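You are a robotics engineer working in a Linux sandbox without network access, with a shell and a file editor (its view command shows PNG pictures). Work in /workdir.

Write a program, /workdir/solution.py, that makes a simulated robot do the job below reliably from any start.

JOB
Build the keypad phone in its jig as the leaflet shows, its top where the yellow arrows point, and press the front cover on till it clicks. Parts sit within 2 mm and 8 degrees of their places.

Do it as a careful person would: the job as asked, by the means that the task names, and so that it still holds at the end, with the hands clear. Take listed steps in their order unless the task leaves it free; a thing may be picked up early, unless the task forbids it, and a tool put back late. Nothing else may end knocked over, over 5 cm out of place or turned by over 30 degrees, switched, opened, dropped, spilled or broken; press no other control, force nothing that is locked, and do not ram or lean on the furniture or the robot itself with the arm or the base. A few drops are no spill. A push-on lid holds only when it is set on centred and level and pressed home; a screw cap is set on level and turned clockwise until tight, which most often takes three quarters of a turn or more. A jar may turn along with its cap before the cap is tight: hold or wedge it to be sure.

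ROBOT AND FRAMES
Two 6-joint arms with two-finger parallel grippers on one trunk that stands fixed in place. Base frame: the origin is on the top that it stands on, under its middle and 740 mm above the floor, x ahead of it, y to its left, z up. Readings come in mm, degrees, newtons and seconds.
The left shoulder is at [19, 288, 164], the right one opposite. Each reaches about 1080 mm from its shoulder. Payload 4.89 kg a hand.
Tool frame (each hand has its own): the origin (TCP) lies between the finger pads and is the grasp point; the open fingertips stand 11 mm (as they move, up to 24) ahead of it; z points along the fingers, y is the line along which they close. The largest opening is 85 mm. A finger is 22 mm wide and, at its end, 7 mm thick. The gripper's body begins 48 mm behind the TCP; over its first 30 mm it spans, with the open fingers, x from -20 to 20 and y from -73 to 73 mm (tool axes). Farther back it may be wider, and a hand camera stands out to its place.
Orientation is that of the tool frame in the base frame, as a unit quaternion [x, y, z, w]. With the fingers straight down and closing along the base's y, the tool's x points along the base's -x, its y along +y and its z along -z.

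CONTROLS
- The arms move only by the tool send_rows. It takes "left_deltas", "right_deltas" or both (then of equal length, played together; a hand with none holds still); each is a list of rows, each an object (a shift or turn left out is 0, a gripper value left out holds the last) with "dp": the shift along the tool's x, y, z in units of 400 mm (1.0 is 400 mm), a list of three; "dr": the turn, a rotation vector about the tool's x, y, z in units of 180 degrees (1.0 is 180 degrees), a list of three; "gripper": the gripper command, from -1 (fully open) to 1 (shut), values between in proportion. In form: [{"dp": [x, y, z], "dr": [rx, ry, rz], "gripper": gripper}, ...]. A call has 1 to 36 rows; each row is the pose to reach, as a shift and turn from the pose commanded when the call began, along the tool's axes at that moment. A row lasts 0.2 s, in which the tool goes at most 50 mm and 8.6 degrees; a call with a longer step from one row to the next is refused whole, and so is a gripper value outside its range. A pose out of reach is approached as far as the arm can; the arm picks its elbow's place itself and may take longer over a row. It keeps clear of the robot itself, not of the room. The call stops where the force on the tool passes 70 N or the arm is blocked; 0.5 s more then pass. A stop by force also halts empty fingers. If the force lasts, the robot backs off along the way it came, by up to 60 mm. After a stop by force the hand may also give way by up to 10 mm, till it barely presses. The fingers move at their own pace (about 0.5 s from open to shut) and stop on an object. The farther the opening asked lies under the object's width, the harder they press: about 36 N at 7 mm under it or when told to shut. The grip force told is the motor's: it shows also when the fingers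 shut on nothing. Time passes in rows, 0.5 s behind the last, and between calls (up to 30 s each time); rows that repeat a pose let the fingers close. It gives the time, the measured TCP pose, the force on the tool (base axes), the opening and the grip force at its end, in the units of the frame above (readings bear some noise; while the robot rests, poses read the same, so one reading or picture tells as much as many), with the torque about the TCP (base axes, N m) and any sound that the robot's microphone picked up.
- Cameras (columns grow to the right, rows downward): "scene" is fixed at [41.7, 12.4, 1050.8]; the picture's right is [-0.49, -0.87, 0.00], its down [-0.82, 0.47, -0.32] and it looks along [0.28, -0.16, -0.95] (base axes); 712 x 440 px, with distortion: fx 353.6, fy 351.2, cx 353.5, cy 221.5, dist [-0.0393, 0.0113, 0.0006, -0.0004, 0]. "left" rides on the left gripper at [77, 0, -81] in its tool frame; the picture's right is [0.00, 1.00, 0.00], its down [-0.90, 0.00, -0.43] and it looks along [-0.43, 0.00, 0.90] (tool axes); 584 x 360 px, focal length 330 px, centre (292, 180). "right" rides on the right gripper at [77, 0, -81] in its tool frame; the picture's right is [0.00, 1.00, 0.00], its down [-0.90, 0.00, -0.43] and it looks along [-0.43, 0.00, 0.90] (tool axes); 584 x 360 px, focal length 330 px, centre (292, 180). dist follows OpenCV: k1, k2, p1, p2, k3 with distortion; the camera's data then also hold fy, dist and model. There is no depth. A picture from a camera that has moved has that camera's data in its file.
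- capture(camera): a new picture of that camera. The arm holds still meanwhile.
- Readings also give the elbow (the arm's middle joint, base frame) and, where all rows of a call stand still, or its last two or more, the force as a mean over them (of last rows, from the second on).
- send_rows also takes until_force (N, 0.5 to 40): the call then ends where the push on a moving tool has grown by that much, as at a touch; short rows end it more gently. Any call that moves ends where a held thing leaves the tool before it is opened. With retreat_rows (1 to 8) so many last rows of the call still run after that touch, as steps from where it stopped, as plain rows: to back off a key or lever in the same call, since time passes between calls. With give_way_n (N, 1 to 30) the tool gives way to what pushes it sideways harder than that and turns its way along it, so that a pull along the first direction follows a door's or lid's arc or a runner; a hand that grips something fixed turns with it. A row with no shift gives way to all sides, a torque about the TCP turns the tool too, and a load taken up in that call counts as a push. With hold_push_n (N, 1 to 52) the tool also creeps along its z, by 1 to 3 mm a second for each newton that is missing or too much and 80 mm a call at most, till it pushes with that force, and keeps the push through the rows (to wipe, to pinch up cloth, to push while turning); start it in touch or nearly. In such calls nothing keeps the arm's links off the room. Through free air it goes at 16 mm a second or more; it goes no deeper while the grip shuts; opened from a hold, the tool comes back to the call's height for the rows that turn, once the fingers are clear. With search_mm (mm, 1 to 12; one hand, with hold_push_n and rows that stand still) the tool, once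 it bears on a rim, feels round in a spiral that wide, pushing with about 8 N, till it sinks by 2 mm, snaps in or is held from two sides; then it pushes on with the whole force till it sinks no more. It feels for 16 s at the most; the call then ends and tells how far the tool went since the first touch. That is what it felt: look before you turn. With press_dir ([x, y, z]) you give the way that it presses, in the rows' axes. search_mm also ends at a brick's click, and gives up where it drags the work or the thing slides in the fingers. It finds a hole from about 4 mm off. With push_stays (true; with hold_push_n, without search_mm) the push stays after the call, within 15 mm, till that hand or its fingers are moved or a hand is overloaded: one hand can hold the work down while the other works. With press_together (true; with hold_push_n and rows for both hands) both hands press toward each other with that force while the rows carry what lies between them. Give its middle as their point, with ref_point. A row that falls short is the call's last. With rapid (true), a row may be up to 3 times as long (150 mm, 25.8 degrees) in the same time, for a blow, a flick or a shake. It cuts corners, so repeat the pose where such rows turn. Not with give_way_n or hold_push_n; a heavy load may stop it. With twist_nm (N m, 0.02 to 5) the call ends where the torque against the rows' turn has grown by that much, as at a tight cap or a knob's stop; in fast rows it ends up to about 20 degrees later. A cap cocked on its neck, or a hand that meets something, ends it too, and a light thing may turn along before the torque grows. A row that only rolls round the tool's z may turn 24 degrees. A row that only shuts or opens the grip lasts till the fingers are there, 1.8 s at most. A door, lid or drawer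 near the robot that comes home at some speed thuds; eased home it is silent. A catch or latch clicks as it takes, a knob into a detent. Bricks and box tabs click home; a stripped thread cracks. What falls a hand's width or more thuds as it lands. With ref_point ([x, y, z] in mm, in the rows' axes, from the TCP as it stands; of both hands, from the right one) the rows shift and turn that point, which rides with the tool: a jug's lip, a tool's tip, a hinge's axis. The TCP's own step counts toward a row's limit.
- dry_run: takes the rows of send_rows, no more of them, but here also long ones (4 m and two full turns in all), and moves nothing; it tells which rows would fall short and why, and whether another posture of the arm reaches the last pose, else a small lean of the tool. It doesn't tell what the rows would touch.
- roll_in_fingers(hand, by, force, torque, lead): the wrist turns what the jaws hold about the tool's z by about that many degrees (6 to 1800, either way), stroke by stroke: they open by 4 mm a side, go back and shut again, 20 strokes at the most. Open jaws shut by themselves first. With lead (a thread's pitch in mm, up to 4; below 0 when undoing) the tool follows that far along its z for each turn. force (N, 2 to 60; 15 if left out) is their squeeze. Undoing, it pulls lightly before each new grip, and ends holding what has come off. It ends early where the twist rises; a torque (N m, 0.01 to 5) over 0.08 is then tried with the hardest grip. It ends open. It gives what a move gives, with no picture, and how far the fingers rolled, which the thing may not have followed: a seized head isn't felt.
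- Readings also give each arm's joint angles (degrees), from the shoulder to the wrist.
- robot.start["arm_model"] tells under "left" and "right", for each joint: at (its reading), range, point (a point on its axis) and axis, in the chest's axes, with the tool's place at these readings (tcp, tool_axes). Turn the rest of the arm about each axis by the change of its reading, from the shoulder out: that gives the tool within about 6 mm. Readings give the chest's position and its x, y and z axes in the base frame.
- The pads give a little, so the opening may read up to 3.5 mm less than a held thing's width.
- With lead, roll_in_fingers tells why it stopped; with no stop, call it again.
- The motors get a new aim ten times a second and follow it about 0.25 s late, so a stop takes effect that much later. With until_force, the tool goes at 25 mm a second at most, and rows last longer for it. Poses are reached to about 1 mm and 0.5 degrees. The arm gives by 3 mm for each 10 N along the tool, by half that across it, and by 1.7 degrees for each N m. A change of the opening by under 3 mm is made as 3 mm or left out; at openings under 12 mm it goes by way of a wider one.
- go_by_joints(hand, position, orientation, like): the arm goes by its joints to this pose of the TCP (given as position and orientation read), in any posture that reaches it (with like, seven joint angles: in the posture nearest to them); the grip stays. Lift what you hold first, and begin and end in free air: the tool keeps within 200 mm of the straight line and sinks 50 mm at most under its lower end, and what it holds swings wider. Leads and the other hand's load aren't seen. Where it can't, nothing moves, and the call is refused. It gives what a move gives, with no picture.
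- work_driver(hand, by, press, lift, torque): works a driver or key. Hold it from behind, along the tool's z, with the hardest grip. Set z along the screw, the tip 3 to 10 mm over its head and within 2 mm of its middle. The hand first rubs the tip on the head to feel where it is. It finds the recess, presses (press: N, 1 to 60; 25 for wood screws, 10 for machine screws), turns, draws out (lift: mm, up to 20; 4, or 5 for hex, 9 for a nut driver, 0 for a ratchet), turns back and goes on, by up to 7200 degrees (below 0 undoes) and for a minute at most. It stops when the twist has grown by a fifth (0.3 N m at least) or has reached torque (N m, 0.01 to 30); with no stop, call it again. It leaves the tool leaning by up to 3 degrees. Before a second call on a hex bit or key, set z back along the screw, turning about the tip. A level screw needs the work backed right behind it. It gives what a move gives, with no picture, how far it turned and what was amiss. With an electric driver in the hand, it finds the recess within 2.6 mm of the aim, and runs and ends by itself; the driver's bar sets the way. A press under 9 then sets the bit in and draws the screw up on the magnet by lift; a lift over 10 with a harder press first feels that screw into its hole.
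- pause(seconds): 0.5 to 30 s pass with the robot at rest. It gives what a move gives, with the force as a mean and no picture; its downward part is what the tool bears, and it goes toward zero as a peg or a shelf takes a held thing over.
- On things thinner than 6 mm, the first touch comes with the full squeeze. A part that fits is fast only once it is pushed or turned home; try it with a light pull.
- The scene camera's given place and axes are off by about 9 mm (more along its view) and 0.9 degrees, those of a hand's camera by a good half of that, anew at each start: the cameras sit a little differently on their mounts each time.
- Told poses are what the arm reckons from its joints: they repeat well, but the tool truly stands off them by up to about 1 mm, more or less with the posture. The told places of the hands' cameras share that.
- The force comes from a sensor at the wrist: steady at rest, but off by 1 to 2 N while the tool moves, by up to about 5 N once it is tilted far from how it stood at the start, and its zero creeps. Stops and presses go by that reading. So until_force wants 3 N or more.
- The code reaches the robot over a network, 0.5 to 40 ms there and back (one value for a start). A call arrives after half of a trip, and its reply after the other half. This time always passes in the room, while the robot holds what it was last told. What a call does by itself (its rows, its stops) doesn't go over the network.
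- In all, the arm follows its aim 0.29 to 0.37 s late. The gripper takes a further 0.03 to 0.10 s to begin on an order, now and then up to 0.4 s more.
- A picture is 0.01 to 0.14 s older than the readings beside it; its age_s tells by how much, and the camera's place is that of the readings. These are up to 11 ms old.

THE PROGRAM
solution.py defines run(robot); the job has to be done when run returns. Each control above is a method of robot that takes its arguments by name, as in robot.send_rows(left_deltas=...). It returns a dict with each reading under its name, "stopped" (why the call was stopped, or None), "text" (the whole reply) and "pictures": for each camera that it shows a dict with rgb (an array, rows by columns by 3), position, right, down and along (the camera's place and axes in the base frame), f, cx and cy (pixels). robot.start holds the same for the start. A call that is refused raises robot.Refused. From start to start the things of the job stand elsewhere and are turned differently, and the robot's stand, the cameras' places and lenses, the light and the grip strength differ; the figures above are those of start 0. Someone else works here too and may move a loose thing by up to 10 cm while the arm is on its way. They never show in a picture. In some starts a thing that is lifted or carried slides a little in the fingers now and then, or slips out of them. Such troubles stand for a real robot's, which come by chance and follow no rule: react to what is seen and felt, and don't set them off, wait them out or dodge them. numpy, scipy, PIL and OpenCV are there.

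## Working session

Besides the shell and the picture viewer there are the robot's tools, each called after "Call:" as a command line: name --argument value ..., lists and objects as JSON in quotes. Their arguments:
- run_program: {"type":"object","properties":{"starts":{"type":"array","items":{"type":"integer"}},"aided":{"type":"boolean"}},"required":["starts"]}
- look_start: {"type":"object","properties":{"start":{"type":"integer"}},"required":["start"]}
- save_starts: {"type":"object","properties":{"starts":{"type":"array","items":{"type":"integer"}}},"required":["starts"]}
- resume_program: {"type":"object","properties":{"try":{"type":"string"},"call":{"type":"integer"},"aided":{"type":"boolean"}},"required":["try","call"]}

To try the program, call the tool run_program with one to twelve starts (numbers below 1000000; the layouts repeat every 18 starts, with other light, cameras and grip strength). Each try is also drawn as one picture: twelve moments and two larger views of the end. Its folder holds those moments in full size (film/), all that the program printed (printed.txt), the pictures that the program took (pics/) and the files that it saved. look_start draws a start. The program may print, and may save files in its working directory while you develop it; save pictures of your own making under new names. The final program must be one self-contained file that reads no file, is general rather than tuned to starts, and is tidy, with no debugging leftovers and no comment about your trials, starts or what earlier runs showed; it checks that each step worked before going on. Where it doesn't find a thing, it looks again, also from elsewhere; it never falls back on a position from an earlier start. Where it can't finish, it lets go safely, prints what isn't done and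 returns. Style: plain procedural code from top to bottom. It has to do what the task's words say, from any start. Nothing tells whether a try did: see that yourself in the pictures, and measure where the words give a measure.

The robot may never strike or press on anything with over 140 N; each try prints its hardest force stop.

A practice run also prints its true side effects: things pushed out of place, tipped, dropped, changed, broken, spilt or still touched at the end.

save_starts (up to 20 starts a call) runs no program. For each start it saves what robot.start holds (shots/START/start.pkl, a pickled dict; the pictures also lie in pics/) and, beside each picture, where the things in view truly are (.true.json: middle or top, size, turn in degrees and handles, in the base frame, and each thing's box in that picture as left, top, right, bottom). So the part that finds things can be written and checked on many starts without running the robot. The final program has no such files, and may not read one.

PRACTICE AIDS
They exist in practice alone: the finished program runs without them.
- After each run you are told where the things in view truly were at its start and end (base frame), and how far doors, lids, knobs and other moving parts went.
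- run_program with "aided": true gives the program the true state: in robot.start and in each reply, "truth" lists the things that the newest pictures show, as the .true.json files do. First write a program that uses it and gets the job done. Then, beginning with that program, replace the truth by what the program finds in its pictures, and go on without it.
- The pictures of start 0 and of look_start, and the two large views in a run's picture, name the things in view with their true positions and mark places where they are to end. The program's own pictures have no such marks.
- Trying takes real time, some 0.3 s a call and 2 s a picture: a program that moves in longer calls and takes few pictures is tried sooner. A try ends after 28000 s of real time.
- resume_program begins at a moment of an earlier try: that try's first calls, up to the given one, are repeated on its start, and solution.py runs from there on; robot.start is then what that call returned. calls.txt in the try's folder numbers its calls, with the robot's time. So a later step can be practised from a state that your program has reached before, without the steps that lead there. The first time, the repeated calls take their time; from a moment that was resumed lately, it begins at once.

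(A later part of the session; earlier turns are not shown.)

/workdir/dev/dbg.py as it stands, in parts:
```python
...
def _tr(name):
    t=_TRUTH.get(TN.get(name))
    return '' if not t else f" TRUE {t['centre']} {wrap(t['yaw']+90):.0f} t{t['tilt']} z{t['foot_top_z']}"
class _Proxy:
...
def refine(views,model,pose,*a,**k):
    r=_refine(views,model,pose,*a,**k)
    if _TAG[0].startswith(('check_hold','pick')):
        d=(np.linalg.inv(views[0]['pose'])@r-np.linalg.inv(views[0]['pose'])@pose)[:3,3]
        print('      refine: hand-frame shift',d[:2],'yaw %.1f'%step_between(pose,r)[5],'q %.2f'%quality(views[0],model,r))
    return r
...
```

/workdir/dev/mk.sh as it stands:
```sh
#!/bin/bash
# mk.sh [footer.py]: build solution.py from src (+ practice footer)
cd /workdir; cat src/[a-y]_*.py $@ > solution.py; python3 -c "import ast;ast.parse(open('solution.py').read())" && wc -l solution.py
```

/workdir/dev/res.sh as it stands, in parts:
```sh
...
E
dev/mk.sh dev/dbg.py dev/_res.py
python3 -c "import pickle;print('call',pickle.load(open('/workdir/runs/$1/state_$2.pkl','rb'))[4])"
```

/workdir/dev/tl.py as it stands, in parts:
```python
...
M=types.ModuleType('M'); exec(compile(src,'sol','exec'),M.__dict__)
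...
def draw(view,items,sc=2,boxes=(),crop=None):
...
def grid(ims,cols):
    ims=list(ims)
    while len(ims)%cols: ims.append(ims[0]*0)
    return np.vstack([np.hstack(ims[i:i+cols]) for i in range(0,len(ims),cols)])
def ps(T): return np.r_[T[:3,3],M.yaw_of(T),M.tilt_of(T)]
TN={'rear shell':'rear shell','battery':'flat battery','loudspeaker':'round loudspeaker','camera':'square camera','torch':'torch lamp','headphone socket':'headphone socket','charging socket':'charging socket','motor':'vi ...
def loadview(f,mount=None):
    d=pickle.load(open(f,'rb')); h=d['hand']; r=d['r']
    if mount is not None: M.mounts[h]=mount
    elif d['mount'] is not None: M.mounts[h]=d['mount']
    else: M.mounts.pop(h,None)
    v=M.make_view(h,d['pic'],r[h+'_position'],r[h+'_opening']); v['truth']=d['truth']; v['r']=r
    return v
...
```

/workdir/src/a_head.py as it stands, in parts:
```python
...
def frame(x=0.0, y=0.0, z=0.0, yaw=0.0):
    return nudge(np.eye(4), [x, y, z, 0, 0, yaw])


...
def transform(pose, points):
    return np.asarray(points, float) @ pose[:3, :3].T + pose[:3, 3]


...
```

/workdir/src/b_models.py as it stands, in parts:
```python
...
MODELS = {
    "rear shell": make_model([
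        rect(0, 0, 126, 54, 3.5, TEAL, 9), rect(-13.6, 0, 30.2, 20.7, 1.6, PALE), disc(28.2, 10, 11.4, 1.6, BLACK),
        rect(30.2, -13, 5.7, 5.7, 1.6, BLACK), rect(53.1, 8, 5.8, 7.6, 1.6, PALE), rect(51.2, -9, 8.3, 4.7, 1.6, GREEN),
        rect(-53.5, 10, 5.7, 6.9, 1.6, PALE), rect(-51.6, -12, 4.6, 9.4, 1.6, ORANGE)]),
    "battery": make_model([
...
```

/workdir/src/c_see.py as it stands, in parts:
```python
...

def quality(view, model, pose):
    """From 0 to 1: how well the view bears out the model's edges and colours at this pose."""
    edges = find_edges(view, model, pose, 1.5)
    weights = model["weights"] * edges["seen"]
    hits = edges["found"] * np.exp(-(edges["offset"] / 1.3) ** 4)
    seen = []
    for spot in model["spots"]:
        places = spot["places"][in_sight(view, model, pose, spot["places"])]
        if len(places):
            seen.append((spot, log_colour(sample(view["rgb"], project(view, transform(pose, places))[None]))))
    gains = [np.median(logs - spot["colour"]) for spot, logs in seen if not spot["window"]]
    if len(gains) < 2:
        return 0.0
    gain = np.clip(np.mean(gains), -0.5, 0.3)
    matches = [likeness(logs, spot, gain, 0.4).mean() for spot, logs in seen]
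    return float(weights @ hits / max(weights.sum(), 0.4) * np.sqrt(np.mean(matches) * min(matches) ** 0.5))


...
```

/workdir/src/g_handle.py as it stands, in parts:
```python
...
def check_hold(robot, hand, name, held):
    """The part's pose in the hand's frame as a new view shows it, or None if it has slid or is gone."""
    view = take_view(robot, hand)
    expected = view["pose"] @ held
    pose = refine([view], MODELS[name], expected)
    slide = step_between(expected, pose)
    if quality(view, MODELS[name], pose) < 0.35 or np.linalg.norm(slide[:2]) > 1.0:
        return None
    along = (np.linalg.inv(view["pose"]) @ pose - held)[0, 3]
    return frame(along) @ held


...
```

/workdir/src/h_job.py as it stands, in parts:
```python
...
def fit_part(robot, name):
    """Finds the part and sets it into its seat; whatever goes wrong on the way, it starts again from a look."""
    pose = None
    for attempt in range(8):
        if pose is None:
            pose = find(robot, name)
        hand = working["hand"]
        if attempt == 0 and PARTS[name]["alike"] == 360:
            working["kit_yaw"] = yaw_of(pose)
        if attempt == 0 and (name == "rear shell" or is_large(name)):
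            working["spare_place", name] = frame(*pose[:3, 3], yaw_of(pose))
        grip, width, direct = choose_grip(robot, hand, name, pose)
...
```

```bash
cd /workdir; cut -c1-170 runs/019_start0/printed.txt | grep -v "choose_grip\|fit_part" | head -190
```

```text
      ! call 37 {'stopped': 'stopped in row 21 (left hand): the force on the tool changed by as much as '} ([ 321.3 -100.8   44.9]) [[0.0, 0.6, 0.7]]
[38 v1] calibrate ('left', '<321.20 -100.48 -0.70 | -0.0 t0.0>', array([-9.02, -1.11, -3.57])) 
[56 v10] survey ('left', 6) 
      ! call 90 {'stopped': 'stopped in row 22 (right hand): the force on the tool changed by as much as'} ([ 321.8 -100.1   45.5]) [[0.4, -0.4, 0.0]]
[91 v16] calibrate ('right', '<321.63 -100.09 -0.10 | -0.0 t0.0>', array([-1.15, -1.05, -4.57])) 
[109 v25] survey ('right', 6) 
[109] ----------- rear shell
[115 v31] examine rear shell guess <262.24 45.10 13.00 | 6.9 t0.0> -> <262.39 45.34 12.68 | 6.9 t0.0>  TRUE [263.0, 45.0, 19.0] 7 t0 z[13.0, 24.0]
      refine: hand-frame shift [0.16 0.12] yaw 0.0 q 0.82
[125 v34] lower err [-0.33 -0.17 -0.47] yaw 0.33 F [0.5, 0.0, -0.1] 
[126 v33] pick <0.37 0.00 -19.02 | 0.0 t0.0> opening 53.9 f 20.9  TRUE [263.0, 45.0, 19.0] 7 t0 z[13.0, 24.0]
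      refine: hand-frame shift [-0.21  0.17] yaw -0.2 q 0.81
[129 v34] check_hold <0.16 0.00 -19.02 | 0.0 t0.0> opening 53.9 part at <319.57 -98.51 34.68 | -1.3 t0.0>  TRUE [320.0, -99.0, 41.0] -1 t0 z[35.0, 46.0]
      ! call 133 {'stopped': 'stopped in row 3 (right hand): the force on the tool changed by as much as '} ([ 321.7 -100.1   42. ]) [[0.3, -0.3, 0.6]]
[133 v35] lower err [ 0.23 -0.01  1.28] yaw 0.04 F [0.3, -0.3, 0.6] 
[141 v35] examine rear shell guess <321.63 -100.09 21.90 | -0.0 t0.0> -> <321.41 -99.99 22.08 | -0.0 t0.0>  TRUE [322.0, -100.0, 28.0] 0 t0 z[22.0, 33.0]
[141 v35] in_place rear shell True err [-0.22  0.1   0.18  0.    0.    0.  ]  TRUE [322.0, -100.0, 28.0] 0 t0 z[22.0, 33.0]
[141] ----------- battery
[147 v37] examine battery guess <212.23 210.08 13.00 | 7.0 t0.0> -> <212.46 210.53 12.27 | 7.1 t0.0>  TRUE [213.0, 211.0, 16.0] 7 t0 z[13.0, 18.0]
      refine: hand-frame shift [ 0.06 -0.21] yaw 0.1 q 0.90
[153 v40] lower err [-0.26 -0.21 -0.41] yaw -0.29 F [0.6, 0.0, -0.2] 
[154 v39] pick <0.08 -0.00 -22.43 | -90.0 t0.2> opening 50.0 f 20.4  TRUE [213.0, 211.0, 16.0] 7 t0 z[13.0, 18.0]
      refine: hand-frame shift [-0.15  0.33] yaw 0.1 q 0.82
[157 v40] check_hold <-0.07 -0.00 -22.43 | -90.0 t0.2> opening 50.0 part at <306.43 -98.36 38.37 | -1.2 t0.3>  TRUE [307.0, -99.0, 42.0] -1 t0 z[39.0, 44.0]
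[163 v41] lower err [0.69 0.2  0.87] yaw -0.29 F [-0.4, 0.0, 0.7] 
[171 v41] examine battery guess <307.81 -99.98 23.50 | -0.0 t0.0> -> <307.69 -99.83 23.41 | -0.5 t0.0>  TRUE [308.0, -100.0, 26.0] 0 t0 z[24.0, 29.0]
[171 v41] in_place battery True err [-0.12  0.15 -0.09  0.    0.   -0.42]  TRUE [308.0, -100.0, 26.0] 0 t0 z[24.0, 29.0]
[171] ----------- loudspeaker
[177 v43] examine loudspeaker guess <273.94 242.92 13.00 | 7.5 t0.0> -> <273.93 243.03 13.09 | 7.1 t0.0>  TRUE [275.0, 243.0, 16.0] 7 t0 z[13.0, 18.0]
      refine: hand-frame shift [0.38 0.19] yaw 9.8 q 0.89
[183 v46] lower err [-0.39 -0.26 -0.11] yaw 0.24 F [0.5, 0.0, -0.3] 
[184 v45] pick <0.38 0.00 -26.00 | 0.0 t0.1> opening 17.5 f 17.0  TRUE [275.0, 243.0, 16.0] 7 t0 z[13.0, 18.0]
      refine: hand-frame shift [-0.25  0.17] yaw -5.0 q 0.70
[187 v46] check_hold <0.13 0.00 -26.00 | 0.0 t0.1> opening 17.5 part at <346.88 -87.96 38.60 | -1.1 t0.4>  TRUE [347.0, -88.0, 41.0] -11 t1 z[38.0, 44.0]
[193 v47] lower err [-0.02 -0.5   1.1 ] yaw -0.31 F [0.8, -0.5, 1.4] 
[201 v47] examine loudspeaker guess <349.62 -90.00 23.50 | -0.0 t0.0> -> <349.44 -89.68 23.87 | -0.3 t0.0>  TRUE [350.0, -90.0, 26.0] -9 t0 z[24.0, 29.0]
[201 v47] in_place loudspeaker True err [-0.18  0.33  0.37  0.    0.   -0.3 ]  TRUE [350.0, -90.0, 26.0] -9 t0 z[24.0, 29.0]
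[201] ----------- camera
[207 v49] examine camera guess <279.65 198.38 13.00 | 7.2 t0.0> -> <279.38 198.50 12.85 | 6.3 t0.0>  TRUE [280.0, 199.0, 16.0] 7 t0 z[13.0, 18.0]
      refine: hand-frame shift [ 0.04 -0.15] yaw 0.7 q 0.68
[213 v52] lower err [ 0.17  0.05 -0.24] yaw -0.21 F [0.6, 0.3, -0.2] 
[214 v51] pick <-0.07 -0.00 -25.75 | -90.0 t0.1> opening 10.1 f 23.5  TRUE [280.0, 199.0, 16.0] 7 t0 z[13.0, 18.0]
      refine: hand-frame shift [-0.25  0.23] yaw -6.2 q 0.50
[217 v52] check_hold <-0.32 0.00 -25.75 | -90.0 t0.1> opening 10.1 part at <350.70 -111.02 35.95 | -0.9 t0.2>  TRUE [351.0, -111.0, 39.0] -1 t0 z[36.0, 41.0]
      ! call 223 {'stopped': 'stopped in row 4 (right hand): the force on the tool changed by as much as '} ([ 351.4 -112.1   49.6]) [[0.6, -0.2, 0.4]]
[223 v53] lower err [-0.21  0.62  0.55] yaw -0.05 F [0.6, -0.2, 0.4] 
[231 v53] examine camera guess <351.61 -113.00 23.50 | -0.0 t0.0> -> <351.43 -112.44 23.69 | 5.3 t0.0>  TRUE [352.0, -112.0, 26.0] 0 t0 z[24.0, 29.0]
[231 v53] in_place camera True err [-0.18  0.57  0.2   0.    0.    5.32]  TRUE [352.0, -112.0, 26.0] 0 t0 z[24.0, 29.0]
[231] ----------- torch
[237 v55] examine torch guess <351.56 101.47 13.00 | 6.1 t0.0> -> <351.58 101.37 13.00 | 6.4 t0.0>  TRUE [352.0, 102.0, 16.0] 7 t0 z[13.0, 18.0]
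      refine: hand-frame shift [ 0.25 -0.13] yaw 1.4 q 0.77
[243 v58] lower err [ 0.1  -0.15 -0.48] yaw -0.27 F [0.3, 0.4, -0.2] 
[244 v57] pick <3.13 0.00 -25.51 | -90.0 t0.1> opening 9.1 f 26.5  TRUE [352.0, 102.0, 16.0] 7 t0 z[13.0, 18.0]
      refine: hand-frame shift [-0.04  0.34] yaw 1.6 q 0.18
[247 v58] check_hold None opening 9.1 part at <372.57 -89.97 36.79 | -0.8 t0.2>  TRUE [373.0, -90.0, 39.0] -1 t0 z[37.0, 42.0]
      ! call 252 {'stopped': 'stopped in row 3 (right hand): the force on the tool changed by as much as '} ([262.3  42.3  38.4]) [[0.3, 0.0, 0.3]]
[252 v59] lower err [-0.44  0.11  3.22] yaw 0.12 F [0.3, 0.0, 0.3] 
[260 v59] examine torch guess <262.39 45.34 12.68 | 6.4 t0.0> -> <261.77 45.59 12.45 | 6.0 t0.0>  TRUE [262.0, 45.0, 16.0] 6 t0 z[13.0, 18.0]
      refine: hand-frame shift [-0.17  0.01] yaw -0.4 q 0.83
[267 v62] lower err [ 0.43  0.17 -0.23] yaw -0.42 F [0.5, -0.1, -0.1] 
[268 v61] pick <2.77 0.00 -25.85 | -90.0 t0.0> opening 9.1 f 25.4  TRUE [262.0, 45.0, 16.0] 6 t0 z[13.0, 18.0]
      refine: hand-frame shift [0.16 0.46] yaw 0.8 q 0.26
[271 v62] check_hold None opening 9.1 part at <373.42 -89.73 37.35 | -1.0 t0.2>  TRUE [374.0, -90.0, 41.0] -1 t0 z[38.0, 44.0]
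      ! call 278 {'stopped': 'stopped in row 3 (right hand): the force on the tool changed by as much as '} ([263.   42.7  38.4]) [[0.2, -0.6, 0.3]]
[278 v63] lower err [0.32 0.12 2.87] yaw 0.14 F [0.2, -0.6, 0.3] 
[286 v63] examine torch guess <262.39 45.34 12.68 | 6.0 t0.0> -> <262.61 45.20 13.02 | 6.1 t0.0>  TRUE [263.0, 45.0, 16.0] 6 t0 z[13.0, 18.0]
      refine: hand-frame shift [0.21 0.16] yaw 0.1 q 0.83
[295 v66] lower err [ 0.25 -0.11  0.82] yaw 0.11 F [0.1, -0.1, -0.4] 
[296 v65] pick <3.02 0.00 -26.82 | -90.0 t0.3> opening 8.8 f 26.7  TRUE [263.0, 45.0, 16.0] 6 t0 z[13.0, 18.0]
      refine: hand-frame shift [-0.04  0.36] yaw 2.7 q 0.19
[299 v66] check_hold None opening 8.8 part at <372.83 -90.57 37.20 | -1.2 t0.1>  TRUE [373.0, -91.0, 40.0] -1 t0 z[38.0, 43.0]
      ! call 306 {'stopped': 'stopped in row 3 (right hand): the force on the tool changed by as much as '} ([262.8  42.2  39.6]) [[0.0, -0.2, 0.2]]
[306 v67] lower err [ 0.08 -0.02  3.12] yaw 0.22 F [0.0, -0.2, 0.2] 
[314 v67] examine torch guess <262.39 45.34 12.68 | 6.1 t0.0> -> <262.40 45.01 13.14 | 5.5 t0.0>  TRUE [263.0, 45.0, 16.0] 6 t0 z[13.0, 18.0]
      refine: hand-frame shift [ 0.37 -0.08] yaw -0.1 q 0.84
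[324 v70] lower err [ 0.16 -0.    0.22] yaw -0.52 F [0.5, -0.1, -0.5] 
[325 v69] pick <3.13 0.00 -26.19 | -90.0 t0.2> opening 8.8 f 26.4  TRUE [263.0, 45.0, 16.0] 6 t0 z[13.0, 18.0]
      refine: hand-frame shift [-0.52  0.36] yaw -1.6 q 0.28
[328 v70] check_hold None opening 8.8 part at <372.83 -90.86 37.39 | -1.3 t0.2>  TRUE [373.0, -91.0, 40.0] -1 t0 z[37.0, 43.0]
      ! call 336 {'stopped': 'stopped in row 3 (right hand): the force on the tool changed by as much as '} ([263.2  42.2  38.8]) [[0.5, 0.0, 0.1]]
[336 v71] lower err [ 0.52 -0.13  2.92] yaw 0.37 F [0.5, 0.0, 0.1] 
[344 v71] examine torch guess <262.39 45.34 12.68 | 5.5 t0.0> -> <262.62 44.81 13.38 | 5.5 t0.0>  TRUE [263.0, 45.0, 16.0] 6 t0 z[13.0, 18.0]
      refine: hand-frame shift [ 0.33 -0.1 ] yaw 0.1 q 0.85
[353 v74] lower err [ 0.31 -0.06 -0.08] yaw -0.47 F [0.1, 0.0, -0.3] 
[354 v73] pick <3.17 0.00 -25.89 | -90.0 t0.2> opening 9.1 f 25.1  TRUE [263.0, 45.0, 16.0] 6 t0 z[13.0, 18.0]
      refine: hand-frame shift [0.1  0.28] yaw 7.9 q 0.22
[357 v74] check_hold None opening 8.8 part at <372.37 -91.07 37.60 | -1.1 t0.3>  TRUE [373.0, -91.0, 40.0] -1 t0 z[38.0, 43.0]
      ! call 365 {'stopped': 'stopped in row 3 (right hand): the force on the tool changed by as much as '} ([262.5  42.2  39. ]) [[0.5, -0.3, 0.0]]
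[365 v75] lower err [-0.18 -0.06  3.42] yaw 0.14 F [0.5, -0.3, 0.0] 
[373 v75] examine torch guess <262.39 45.34 12.68 | 5.5 t0.0> -> <262.13 44.93 13.10 | 5.4 t0.0>  TRUE [263.0, 45.0, 16.0] 6 t0 z[13.0, 18.0]
      refine: hand-frame shift [0.09 0.24] yaw 0.5 q 0.83
[379 v78] lower err [ 0.21  0.18 -0.08] yaw 0.06 F [0.5, -0.4, -0.5] 
[380 v77] pick <2.91 0.00 -25.99 | -90.0 t0.2> opening 8.8 f 27.4  TRUE [263.0, 45.0, 16.0] 6 t0 z[13.0, 18.0]
      refine: hand-frame shift [-0.08  0.35] yaw -4.9 q 0.17
[383 v78] check_hold None opening 8.8 part at <372.78 -90.29 36.41 | -1.0 t0.2>  TRUE [373.0, -90.0, 39.0] -1 t0 z[36.0, 42.0]
      ! call 388 {'stopped': 'stopped in row 3 (right hand): the force on the tool changed by as much as '} ([263.1  42.6  39.2]) [[0.6, -0.4, 0.2]]
[388 v79] lower err [0.45 0.09 3.52] yaw 0.13 F [0.6, -0.4, 0.2] 
[396 v79] examine torch guess <262.39 45.34 12.68 | 5.4 t0.0> -> <262.66 45.64 12.78 | 4.6 t0.0>  TRUE [263.0, 46.0, 16.0] 5 t0 z[13.0, 18.0]
      refine: hand-frame shift [-0.11  0.12] yaw 0.2 q 0.85
[406 v82] lower err [ 0.2  -0.14  0.24] yaw 0.15 F [0.5, 0.2, -0.5] 
[407 v81] pick <3.15 0.00 -26.22 | -90.0 t0.0> opening 9.1 f 26.1  TRUE [263.0, 46.0, 16.0] 5 t0 z[13.0, 18.0]
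      refine: hand-frame shift [0.15 0.4 ] yaw 1.5 q 0.24
[410 v82] check_hold None opening 9.1 part at <372.56 -90.79 37.96 | -1.1 t0.3>  TRUE [373.0, -91.0, 41.0] -1 t0 z[38.0, 44.0]
      ! call 415 {'stopped': 'stopped in row 4 (right hand): the force on the tool changed by as much as '} ([262.9  42.5  39.1]) [[0.4, -0.1, 0.6]]
[415 v83] lower err [0.26 0.31 3.2 ] yaw 0.42 F [0.4, -0.1, 0.6] 
[423 v83] examine torch guess <262.39 45.34 12.68 | 4.6 t0.0> -> <262.46 45.04 13.41 | 4.8 t0.0>  TRUE [263.0, 45.0, 16.0] 5 t0 z[13.0, 18.0]
      refine: hand-frame shift [0.25 0.02] yaw -0.6 q 0.84
[433 v86] lower err [0.36 0.3  0.32] yaw 0.08 F [0.5, -0.6, -0.2] 
[434 v85] pick <2.80 0.00 -26.29 | -90.0 t0.2> opening 8.8 f 26.1  TRUE [263.0, 45.0, 16.0] 5 t0 z[13.0, 18.0]
      refine: hand-frame shift [-0.03  0.3 ] yaw -3.6 q 0.24
[437 v86] check_hold None opening 8.8 part at <372.27 -89.90 37.41 | -1.0 t0.2>  TRUE [373.0, -90.0, 40.0] -1 t1 z[37.0, 43.0]
      ! call 445 {'stopped': 'stopped in row 3 (right hand): the force on the tool changed by as much as '} ([262.6  42.4  39.4]) [[0.2, 0.2, 0.3]]
[445 v87] lower err [-0.01 -0.22  3.42] yaw 0.41 F [0.2, 0.2, 0.3] 
[453 v87] examine torch guess <262.39 45.34 12.68 | 4.8 t0.0> -> <262.30 45.18 13.36 | 4.4 t0.0>  TRUE [263.0, 45.0, 16.0] 5 t0 z[13.0, 18.0]
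Not finished: the torch could not be seated. Still to be fitted: ['torch', 'headphone socket', 'charging socket', 'motor', 'main board', 'display', 'earpiece', 'call key 
```

```bash
cd /workdir/dev && cat > t9.py <<'E'
from tl import *
import sys
ims=[]
for f in sys.argv[2:]:
    f=glob.glob(f+'*.pkl')[0]
    v=loadview(f); ims.append(draw(v,[],4,crop=(M.transform(v['pose'],[0,0,-22]),560)))
cv2.imwrite('/workdir/pics/'+sys.argv[1],grid(ims,min(4,len(ims))))
E
python3 t9.py g1.png ../runs/019_start0/v0{45,46,51,52,57,58,61,62}
```

```text
(no output)
```

View /workdir/pics/g1.png

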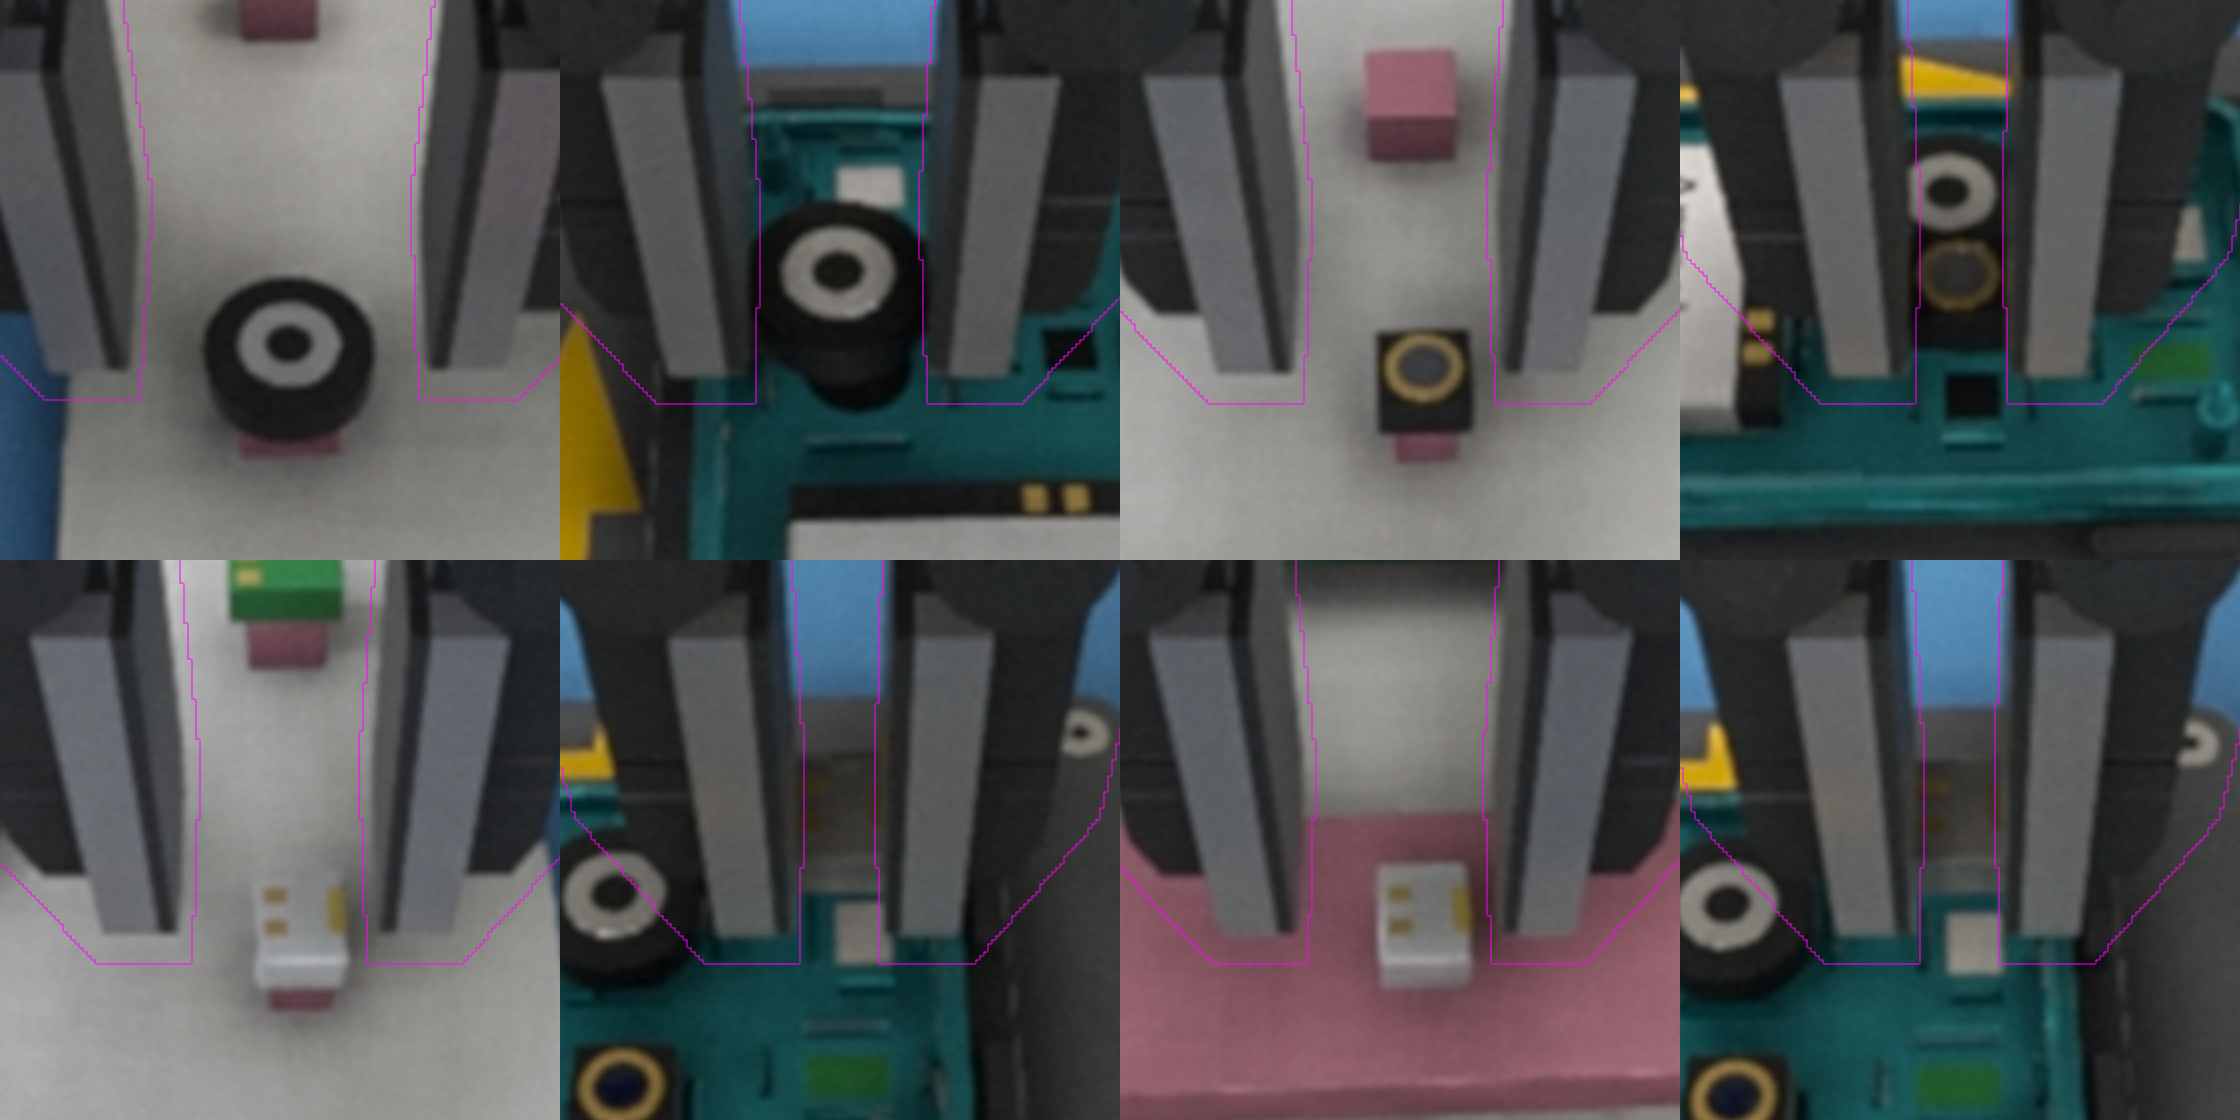

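```bash
cd /workdir && python3 - <<'EOF'
def sub(f,a,b):
    s=open(f).read(); assert a in s,(f,a); open(f,'w').write(s.replace(a,b))
sub('src/c_see.py','def quality(view, model, pose):','def quality(view, model, pose, darkest=-0.5):')
sub('src/c_see.py','np.clip(np.mean(gains), -0.5, 0.3)','np.clip(np.mean(gains), darkest, 0.3)')
sub('src/g_handle.py','if quality(view, MODELS[name], pose) < 0.35 or np','if quality(view, MODELS[name], pose, -1.3) < 0.1 or np')
sub('dev/dbg.py',"'q %.2f'%quality(views[0],model,r)","'q %.2f'%quality(views[0],model,r,-1.3)")
sub('src/h_job.py','for attempt in range(8):','for attempt in range(4):')
EOF
dev/mk.sh dev/dbg.py
```

```text
938 solution.py
```

Call:
run_program --starts '[0,1,3,6]' --aided true

```text
start 0: the program ran to its end; ended at 344 s after 344 calls; force stops 0; side effects: none; picture: runs/020_start0/film.png
truly, at the start (base frame, mm): rear shell middle [263.0, 45.0, 19.0], turned -83.0 degrees; flat battery middle [213.0, 211.0, 16.0], turned -83.0 degrees; round loudspeaker middle [275.0, 243.0, 16.0], turned -83.0 degrees; main board middle [254.0, 125.0, 14.0], turned -83.0 degrees; display middle [245.0, -350.0, 15.0], turned -94.0 degrees; call key strip middle [241.0, -411.0, 16.0], turned -94.0 degrees; number keypad middle [320.0, -355.0, 16.0], turned -94.0 degrees; front cover middle [285.0, -272.0, 10.0], turned -94.0 degrees; leaflet middle [590.0, -148.0, 133.0], turned -89.0 degrees; parts board middle [277.0, 138.0, 7.0], turned -83.0 degrees
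truly, at the end (base frame, mm): rear shell middle [322.0, -100.0, 28.0], turned -90.0 degrees; flat battery middle [307.0, -100.0, 26.0], turned -90.0 degrees; round loudspeaker middle [350.0, -90.0, 26.0], turned -99.0 degrees; charging socket middle [340.0, 201.0, 16.0], turned -83.0 degrees; vibration motor middle [334.0, 250.0, 16.0], turned -83.0 degrees; main board middle [254.0, 125.0, 14.0], turned -83.0 degrees; display middle [245.0, -350.0, 15.0], turned -94.0 degrees; earpiece middle [316.0, -416.0, 15.0], turned -94.0 degrees; call key strip middle [241.0, -411.0, 16.0], turned -94.0 degrees; number keypad middle [320.0, -355.0, 16.0], turned -94.0 degrees; front cover middle [285.0, -272.0, 10.0], turned -94.0 degrees; parts board middle [277.0, 138.0, 7.0], turned -83.0 degrees; leaflet middle [590.0, -148.0, 133.0], turned -89.0 degrees
 changed by as much as '} ([ 372.4 -110.4   50.7]) [[0.0, 0.0, 0.7]]
[283 v65] lower err [ 0.21 -0.29  1.63] yaw 0.08 F [0.0, 0.0, 0.7] 
[291 v65] examine headphone socket guess <372.18 -108.39 23.30 | 0.2 t0.0> -> <371.55 -109.20 24.30 | -2.4 t0.0>  TRUE [372.0, -109.0, 26.0] 0 t0 z[24.0, 29.0]
[291 v65] in_place headphone socket True err [-0.64 -0.8   1.    0.    0.   -2.63]  TRUE [372.0, -109.0, 26.0] 0 t0 z[24.0, 29.0]
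[291 v61] fit_part =========== headphone socket done  TRUE [372.0, -109.0, 26.0] 0 t0 z[24.0, 29.0]
[291] ----------- charging socket
[297 v67] examine charging socket guess <339.21 200.74 13.00 | 9.8 t0.0> -> <339.48 201.37 11.76 | 10.0 t0.0>  TRUE [340.0, 201.0, 16.0] 7 t0 z[13.0, 18.0]
[298 v69] choose_grip (<0.00 0.00 25.98 | 90.0 t0.0>, 9.00, True) 
      refine: hand-frame shift [ 0.19 -0.33] yaw 3.9 q 0.28
[301 v69] pick None opening 17.5 f 0.1  TRUE [340.0, 201.0, 16.0] 7 t0 z[13.0, 18.0]
[307 v70] examine charging socket guess <339.48 201.37 11.76 | 10.0 t0.0> -> <339.48 201.05 11.84 | 12.1 t0.0>  TRUE [340.0, 201.0, 16.0] 7 t0 z[13.0, 18.0]
[308 v72] choose_grip (<0.00 0.00 25.98 | 90.0 t0.0>, 9.00, True) 
      refine: hand-frame shift [ 0.44 -0.01] yaw 2.1 q 0.30
[311 v72] pick None opening 17.5 f 0.0  TRUE [340.0, 201.0, 16.0] 7 t0 z[13.0, 18.0]
[317 v73] examine charging socket guess <339.48 201.05 11.84 | 12.1 t0.0> -> None  TRUE [340.0, 201.0, 16.0] 7 t0 z[13.0, 18.0]
[323 v75] examine charging socket guess <339.21 200.74 13.00 | 9.8 t0.0> -> <339.17 202.02 11.02 | 8.3 t0.0>  TRUE [340.0, 201.0, 16.0] 7 t0 z[13.0, 18.0]
[324 v77] choose_grip (<0.00 0.00 25.98 | 90.0 t0.0>, 9.00, True) 
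      refine: hand-frame shift [-0.48 -0.34] yaw 5.7 q 0.27
[327 v77] pick None opening 17.8 f 0.0  TRUE [340.0, 201.0, 16.0] 7 t0 z[13.0, 18.0]
[333 v78] examine charging socket guess <339.17 202.02 11.02 | 8.3 t0.0> -> <339.24 201.90 11.05 | 9.2 t0.0>  TRUE [340.0, 201.0, 16.0] 7 t0 z[13.0, 18.0]
[334 v80] choose_grip (<0.00 0.00 25.98 | 90.0 t0.0>, 9.00, True) 
      refine: hand-frame shift [-0.03 -0.28] yaw 6.8 q 0.23
[337 v80] pick None opening 18.9 f 0.0  TRUE [340.0, 201.0, 16.0] 7 t0 z[13.0, 18.0]
[343 v81] examine charging socket guess <339.24 201.90 11.05 | 9.2 t0.0> -> <339.39 201.53 11.70 | 11.3 t0.0>  TRUE [340.0, 201.0, 16.0] 7 t0 z[13.0, 18.0]
Not finished: the charging socket could not be seated. Still to be fitted: ['charging socket', 'motor', 'main board', 'display', 'earpiece', 'call key strip', 'keypad', 'front cover']

start 1: the program ran to its end; ended at 336 s after 334 calls; force stops 0; side effects: none; picture: runs/020_start1/film.png
truly, at the start (base frame, mm): rear shell middle [261.0, 66.0, 19.0], turned -60.0 degrees; flat battery middle [151.0, 199.0, 16.0], turned -60.0 degrees; round loudspeaker middle [195.0, 253.0, 16.0], turned -60.0 degrees; main board middle [222.0, 136.0, 14.0], turned -60.0 degrees; display middle [238.0, -260.0, 15.0], turned -99.0 degrees; earpiece middle [302.0, -333.0, 15.0], turned -99.0 degrees; call key strip middle [228.0, -321.0, 16.0], turned -99.0 degrees; number keypad middle [312.0, -272.0, 16.0], turned -99.0 degrees; front cover middle [286.0, -187.0, 10.0], turned -99.0 degrees; leaflet middle [548.0, 18.0, 133.0], turned -91.0 degrees; parts board middle [295.0, -251.0, 7.0], turned -99.0 degrees
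truly, at the end (base frame, mm): rear shell middle [322.0, -50.0, 28.0], turned -90.0 degrees; flat battery middle [309.0, -50.0, 26.0], turned -90.0 degrees; round loudspeaker middle [351.0, -40.0, 26.0], turned -88.0 degrees; square camera middle [353.0, -62.0, 26.0], turned -90.0 degrees; torch lamp middle [375.0, -42.0, 26.0], turned -88.0 degrees; main board middle [222.0, 136.0, 14.0], turned -60.0 degrees; display middle [238.0, -260.0, 15.0], turned -99.0 degrees; earpiece middle [302.0, -333.0, 15.0], turned -99.0 degrees; call key strip middle [228.0, -321.0, 16.0], turned -99.0 degrees; number keypad middle [312.0, -272.0, 16.0], turned -99.0 degrees; front cover middle [286.0, -187.0, 10.0], turned -99.0 degrees; parts board middle [295.0, -251.0, 7.0], turned -99.0 degrees; leaflet middle [548.0, 18.0, 133.0], turned -91.0 degrees; parts board middle [238.0, 158.0, 7.0], turned -61.0 degrees
13.0, 18.0]
      refine: hand-frame shift [0.2  0.39] yaw -1.3 q 0.83
[274 v62] check_hold <2.51 0.00 -25.80 | -90.0 t0.0> opening 8.8 part at <374.09 -41.01 38.18 | -1.2 t0.6>  TRUE [374.0, -41.0, 41.0] -1 t1 z[38.0, 44.0]
[276 v63] lower err [ 0.08 -0.28  1.8 ] yaw -0.42 F [-1.4, -0.2, 5.3] 
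[284 v63] examine torch guess <375.13 -42.51 23.50 | -0.2 t0.0> -> <375.48 -41.15 22.94 | -0.7 t0.0>  TRUE [376.0, -42.0, 26.0] -1 t0 z[24.0, 29.0]
[284 v63] in_place torch False err [ 0.34  1.37 -0.56  0.    0.   -0.49]  TRUE [376.0, -42.0, 26.0] -1 t0 z[24.0, 29.0]
[285 v65] choose_grip (<0.00 -3.00 25.98 | 90.0 t0.0>, 9.00, True) 
      refine: hand-frame shift [-0.28  0.08] yaw -0.2 q 0.87
[290 v66] lower err [-0.14  0.23  0.38] yaw -0.08 F [-1.3, -0.3, 2.8] 
      ! call 293 {'stopped': 'stopped in row 3 (right hand): the held thing left the tool; the commanded '} ([374.8 -44.7  62.6]) [[-0.6, 0.8, -0.2]]
[293 v65] pick None opening 4.0 f 0.0  TRUE [376.0, -42.0, 26.0] -1 t0 z[24.0, 29.0]
[299 v66] examine torch guess <375.48 -41.15 22.94 | -0.7 t0.0> -> <374.64 -42.73 23.73 | 0.4 t0.0>  TRUE [375.0, -42.0, 26.0] 1 t0 z[24.0, 29.0]
[300 v68] choose_grip (<0.00 -3.00 25.98 | 90.0 t0.0>, 9.00, True) 
      refine: hand-frame shift [0.16 0.2 ] yaw -0.1 q 0.87
[309 v69] lower err [0.15 0.07 0.49] yaw -0.24 F [-0.3, -0.4, 0.5] 
      ! call 312 {'stopped': 'stopped in row 3 (right hand): the held thing left the tool; the commanded '} ([374.9 -45.5  62.7]) [[-0.2, 0.4, -0.3]]
[312 v68] pick None opening 4.0 f 0.1  TRUE [375.0, -42.0, 26.0] 1 t0 z[24.0, 29.0]
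[318 v69] examine torch guess <374.64 -42.73 23.73 | 0.4 t0.0> -> <375.53 -42.23 23.32 | 0.3 t0.0>  TRUE [376.0, -42.0, 26.0] 1 t0 z[24.0, 29.0]
[319 v71] choose_grip (<0.00 -3.00 25.98 | 90.0 t0.0>, 9.00, True) 
      refine: hand-frame shift [-0.04  0.08] yaw 0.5 q 0.87
[324 v72] lower err [-0.19  0.36  0.3 ] yaw -0.25 F [-0.8, 1.1, 0.1] 
      ! call 327 {'stopped': 'stopped in row 3 (right hand): the held thing left the tool; the commanded '} ([375.2 -45.1  62.6]) [[-0.8, -0.2, -0.1]]
[327 v71] pick None opening 4.0 f 0.1  TRUE [376.0, -42.0, 26.0] 1 t0 z[24.0, 29.0]
[333 v72] examine torch guess <375.53 -42.23 23.32 | 0.3 t0.0> -> <375.19 -41.91 23.22 | 2.0 t0.0>  TRUE [375.0, -42.0, 26.0] 2 t0 z[24.0, 29.0]
Not finished: the torch could not be seated. Still to be fitted: ['torch', 'headphone socket', 'charging socket', 'motor', 'main board', 'display', 'earpiece', 'call key strip', 'keypad', 'front cover']

start 3: the program ran to its end; ended at 449 s after 411 calls; force stops 0; side effects: none; picture: runs/020_start3/film.png
truly, at the start (base frame, mm): rear shell middle [210.0, 144.0, 19.0], turned -98.0 degrees; flat battery middle [203.0, 317.0, 16.0], turned -98.0 degrees; round loudspeaker middle [270.0, 333.0, 16.0], turned -98.0 degrees; main board middle [221.0, 224.0, 14.0], turned -98.0 degrees; display middle [185.0, -203.0, 15.0], turned -97.0 degrees; call key strip middle [177.0, -265.0, 16.0], turned -97.0 degrees; number keypad middle [259.0, -212.0, 16.0], turned -97.0 degrees; front cover middle [295.0, -112.0, 10.0], turned 79.0 degrees; leaflet middle [585.0, -29.0, 133.0], turned -99.0 degrees; parts board middle [241.0, -192.0, 7.0], turned -97.0 degrees
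truly, at the end (base frame, mm): rear shell middle [322.0, 0.0, 28.0], turned -90.0 degrees; flat battery middle [308.0, 0.0, 26.0], turned -90.0 degrees; round loudspeaker middle [349.0, 10.0, 26.0], turned -98.0 degrees; main board middle [221.0, 224.0, 14.0], turned -98.0 degrees; display middle [185.0, -203.0, 15.0], turned -97.0 degrees; earpiece middle [252.0, -273.0, 15.0], turned -97.0 degrees; call key strip middle [177.0, -265.0, 16.0], turned -97.0 degrees; number keypad middle [259.0, -212.0, 16.0], turned -97.0 degrees; front cover middle [295.0, -112.0, 10.0], turned 79.0 degrees; parts board middle [241.0, -192.0, 7.0], turned -97.0 degrees
0, -9.0, 26.0] 0 t0 z[24.0, 29.0]
[294 v61] fit_part =========== headphone socket done  TRUE [373.0, -9.0, 26.0] 0 t0 z[24.0, 29.0]
[294] ----------- charging socket
[300 v67] examine charging socket guess <322.32 276.41 13.00 | -5.9 t0.0> -> <322.42 276.19 12.82 | -3.7 t0.0>  TRUE [323.0, 275.0, 16.0] -8 t0 z[13.0, 18.0]
[301 v69] choose_grip (<0.00 0.00 25.98 | 90.0 t0.0>, 9.00, True) 
      refine: hand-frame shift [ 0.77 -0.41] yaw 2.1 q 0.41
[308 v70] lower err [-0.3  -0.12  0.4 ] yaw 0.35 F [-0.1, 0.4, 0.9] 
[309 v69] pick <0.24 -0.00 -26.48 | -90.0 t0.2> opening 9.1 f 20.6  TRUE [323.0, 275.0, 16.0] -8 t0 z[13.0, 18.0]
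      refine: hand-frame shift [-0.3  -1.44] yaw 16.2 q 0.22
[312 v70] check_hold None opening 9.1 part at <265.23 12.06 36.72 | -1.2 t0.2>  TRUE [266.0, 10.0, 40.0] -2 t2 z[37.0, 43.0]
      ! call 320 {'stopped': 'stopped in row 3 (right hand): the force on the tool changed by as much as '} ([207.8 144.3  39.2]) [[-0.2, 0.2, 0.9]]
[320 v71] lower err [-1.18 -0.19  2.98] yaw -0.14 F [-0.2, 0.2, 0.9] 
[328 v71] examine charging socket guess <208.99 144.61 12.74 | -3.7 t0.0> -> <207.79 143.57 12.29 | -0.7 t0.0>  TRUE [208.0, 143.0, 16.0] -4 t0 z[13.0, 18.0]
[329 v73] choose_grip (<0.00 0.00 25.98 | 90.0 t0.0>, 9.00, True) 
      refine: hand-frame shift [ 0.69 -0.16] yaw 4.9 q 0.45
[338 v74] lower err [ 0.53 -0.76  0.33] yaw 0.04 F [-0.3, 0.3, 0.5] 
[339 v73] pick <0.65 -0.00 -26.51 | -90.0 t0.3> opening 9.1 f 19.0  TRUE [208.0, 143.0, 16.0] -4 t0 z[13.0, 18.0]
      refine: hand-frame shift [-0.68 -0.6 ] yaw -2.2 q 0.22
[342 v74] check_hold <-0.03 0.00 -26.51 | -90.0 t0.3> opening 9.1 part at <265.14 10.15 38.19 | -1.1 t0.4>  TRUE [266.0, 8.0, 42.0] -1 t2 z[39.0, 45.0]
[348 v75] lower err [-0.06 -0.27  0.99] yaw 0.12 F [-0.3, 0.2, 3.4] 
[356 v75] examine charging socket guess <268.06 10.29 23.70 | 0.2 t0.0> -> None  TRUE [268.0, 9.0, 27.0] 1 t12 z[24.0, 31.0]
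[356 v75] in_place charging socket False err None  TRUE [268.0, 9.0, 27.0] 1 t12 z[24.0, 31.0]
[359 v77] examine charging socket guess <322.32 276.41 13.00 | -5.9 t0.0> -> None 
[363 v78] examine charging socket guess <225.49 305.25 13.00 | 175.0 t0.0> -> None 
[382 v79] survey ('right', 6) 
[404 v85] survey ('left', 6) 
[410 v91] examine charging socket guess <179.36 -264.70 13.00 | 172.6 t0.0> -> None 
Not finished: the charging socket was not found. Still to be fitted: ['charging socket', 'motor', 'main board', 'display', 'earpiece', 'call key strip', 'keypad', 'front cover']

start 6: the program ran to its end; ended at 255 s after 216 calls; force stops 0; side effects: none; picture: runs/020_start6/film.png
truly, at the start (base frame, mm): rear shell middle [195.0, 9.0, 19.0], turned -87.0 degrees; flat battery middle [155.0, 177.0, 16.0], turned -87.0 degrees; round loudspeaker middle [219.0, 205.0, 16.0], turned -87.0 degrees; main board middle [190.0, 88.0, 14.0], turned -87.0 degrees; display middle [262.0, -353.0, 15.0], turned -72.0 degrees; call key strip middle [281.0, -412.0, 16.0], turned -72.0 degrees; number keypad middle [334.0, -330.0, 16.0], turned -72.0 degrees; front cover middle [253.0, -253.0, 10.0], turned -107.0 degrees; leaflet middle [583.0, -147.0, 133.0], turned -95.0 degrees; parts board middle [309.0, -319.0, 7.0], turned -72.0 degrees
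truly, at the end (base frame, mm): rear shell middle [322.0, -100.0, 28.0], turned -90.0 degrees; flat battery middle [306.0, -98.0, 28.0], turned -92.0 degrees; round loudspeaker middle [219.0, 205.0, 16.0], turned -87.0 degrees; main board middle [190.0, 88.0, 14.0], turned -87.0 degrees; display middle [262.0, -353.0, 15.0], turned -72.0 degrees; earpiece middle [352.0, -389.0, 15.0], turned -72.0 degrees; call key strip middle [281.0, -412.0, 16.0], turned -72.0 degrees; number keypad middle [334.0, -330.0, 16.0], turned -72.0 degrees; front cover middle [253.0, -253.0, 10.0], turned -107.0 degrees; parts board middle [309.0, -319.0, 7.0], turned -72.0 degrees; red sleeve middle [402.0, -790.0, 42.0], turned -90.0 degrees; green cell middle [258.0, -825.0, 37.0], turned -90.0 degrees; green cell middle [300.0, -825.0, 37.0], turned 98.0 degrees; leaflet middle [583.0, -147.0, 133.0], turned -95.0 degrees
mine rear shell guess <194.69 8.47 13.00 | 3.3 t0.0> -> <194.56 8.72 12.62 | 3.3 t0.0>  TRUE [195.0, 9.0, 19.0] 3 t0 z[13.0, 24.0]
[116 v33] choose_grip (<0.00 0.00 19.49 | 0.0 t0.0>, 54.00, True) 
      refine: hand-frame shift [0.19 0.29] yaw -0.0 q 0.84
[125 v34] lower err [-0.23  0.08  0.99] yaw -0.22 F [0.0, -0.2, 0.5] 
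[126 v33] pick <0.20 0.00 -20.48 | 0.0 t0.2> opening 54.0 f 25.4  TRUE [195.0, 9.0, 19.0] 3 t0 z[13.0, 24.0]
      refine: hand-frame shift [0.46 0.03] yaw 0.1 q 0.75
[129 v34] check_hold <0.66 0.00 -20.48 | 0.0 t0.2> opening 54.0 part at <320.21 -98.28 36.42 | -1.3 t0.4>  TRUE [320.0, -99.0, 43.0] -1 t1 z[36.0, 49.0]
[135 v35] lower err [-0.3  -0.05  0.22] yaw 0.26 F [0.4, -0.5, 1.1] 
[143 v35] examine rear shell guess <322.08 -99.85 22.10 | 0.1 t0.0> -> <321.19 -99.91 21.97 | 0.4 t0.0>  TRUE [322.0, -100.0, 28.0] 0 t0 z[22.0, 33.0]
[143 v35] in_place rear shell True err [-0.89 -0.06 -0.13  0.    0.    0.34]  TRUE [322.0, -100.0, 28.0] 0 t0 z[22.0, 33.0]
[143 v31] fit_part =========== rear shell done  TRUE [322.0, -100.0, 28.0] 0 t0 z[22.0, 33.0]
[143] ----------- battery
[149 v37] examine battery guess <154.92 176.25 13.00 | 3.6 t0.0> -> <155.16 176.72 12.88 | 3.4 t0.0>  TRUE [155.0, 177.0, 16.0] 3 t0 z[13.0, 18.0]
[150 v39] choose_grip (<0.00 0.00 22.74 | 90.0 t0.0>, 50.00, True) 
      refine: hand-frame shift [0.13 0.12] yaw 0.1 q 0.90
[155 v40] lower err [ 0.17  0.06 -0.53] yaw -0.01 F [-0.2, -0.3, 0.4] 
[156 v39] pick <-0.05 -0.00 -22.22 | -90.0 t0.0> opening 50.0 f 24.8  TRUE [155.0, 177.0, 16.0] 3 t0 z[13.0, 18.0]
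      ! call 158 {'stopped': 'stopped in row 15 (right hand): the held thing left the tool; the commanded'} ([306.6 -98.   59.7]) [[-0.1, 0.4, 0.4]]
[161 v40] examine battery guess <154.92 176.25 13.00 | 3.6 t0.0> -> None  TRUE [306.0, -98.0, 28.0] -2 t4 z[24.0, 33.0]
[164 v41] examine battery guess <141.37 261.69 13.00 | 71.8 t0.0> -> None  TRUE [306.0, -98.0, 28.0] -2 t4 z[24.0, 33.0]
[167 v42] examine battery guess <138.25 160.66 13.00 | 70.6 t0.0> -> None  TRUE [306.0, -98.0, 28.0] -2 t4 z[24.0, 33.0]
[174 v43] examine battery guess <201.33 162.02 13.00 | -177.4 t0.0> -> None  TRUE [306.0, -98.0, 28.0] -2 t4 z[24.0, 33.0]
[193 v45] survey ('right', 6) 
[215 v51] survey ('left', 6) 
Not finished: the battery was not found. Still to be fitted: ['battery', 'loudspeaker', 'camera', 'torch', 'headphone socket', 'charging socket', 'motor', 'main board', 'display', 'earpiece', 'call key strip', 'keypad', 'front cover']
```

```bash
cd /workdir/dev && cat > t10.py <<'E'
from tl import *
import sys
name=sys.argv[2].replace('_',' ')
ims=[]
for f in sys.argv[3:]:
    f=glob.glob(f+'*.pkl')[0]
    v=loadview(f); t={t['name']:t for t in v['truth']}[TN[name]]
    g=M.frame(*t['centre'][:2],t['foot_top_z'][0]-.2,t['yaw']+90)
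    p=M.refine([v],M.MODELS[name],g); print(f[-40:],ps(p)-ps(g),'q %.2f'%M.quality(v,M.MODELS[name],p))
    ims.append(draw(v,[(M.MODELS[name],p)],7,crop=(M.transform(g,[0,0,3]),400)))
cv2.imwrite('/workdir/pics/'+sys.argv[1],grid(ims,min(5,len(ims))))
E
python3 t10.py g1.png charging_socket ../runs/020_start0/v0{67,68,69,73,74} ../runs/020_start3/v0{67,68,69,70,71,72,73,74,75,76}
```

```text
_start0/v067_examine-charging_socket.pkl [-0.24 -0.64  0.    8.16  0.  ] q 0.50
_start0/v068_examine-charging_socket.pkl [-0.12 -0.12  0.    4.61  0.  ] q 0.58
020_start0/v069_pick-charging_socket.pkl [-0.07 -0.15  0.    6.86 -0.  ] q 0.26
_start0/v073_examine-charging_socket.pkl [-0.97 -0.92  0.    7.85  0.  ] q 0.27
_start0/v074_examine-charging_socket.pkl [-0.   -0.15  0.    1.89  0.  ] q 0.57
_start3/v067_examine-charging_socket.pkl [-0.65  1.08  0.    7.41  0.  ] q 0.78
_start3/v068_examine-charging_socket.pkl [-0.65  1.05  0.    4.63  0.  ] q 0.75
020_start3/v069_pick-charging_socket.pkl [-0.68 -1.69  0.   -2.58  0.  ] q 0.36
art3/v070_check_hold-charging_socket.pkl [-0.19  0.85  0.    0.05  0.  ] q 0.21
_start3/v071_examine-charging_socket.pkl [-0.27  0.33  0.    3.92  0.  ] q 0.78
_start3/v072_examine-charging_socket.pkl [-0.08  0.22  0.    3.21  0.  ] q 0.81
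020_start3/v073_pick-charging_socket.pkl [-0.05  0.92  0.    8.35  0.  ] q 0.41
art3/v074_check_hold-charging_socket.pkl [-0.44  1.13  0.   -5.68  0.  ] q 0.16
_start3/v075_examine-charging_socket.pkl [-0.73 -1.12  0.   -2.43  0.  ] q 0.31
_start3/v076_examine-charging_socket.pkl [-0.72 -0.59  0.   -3.3   0.  ] q 0.33
```

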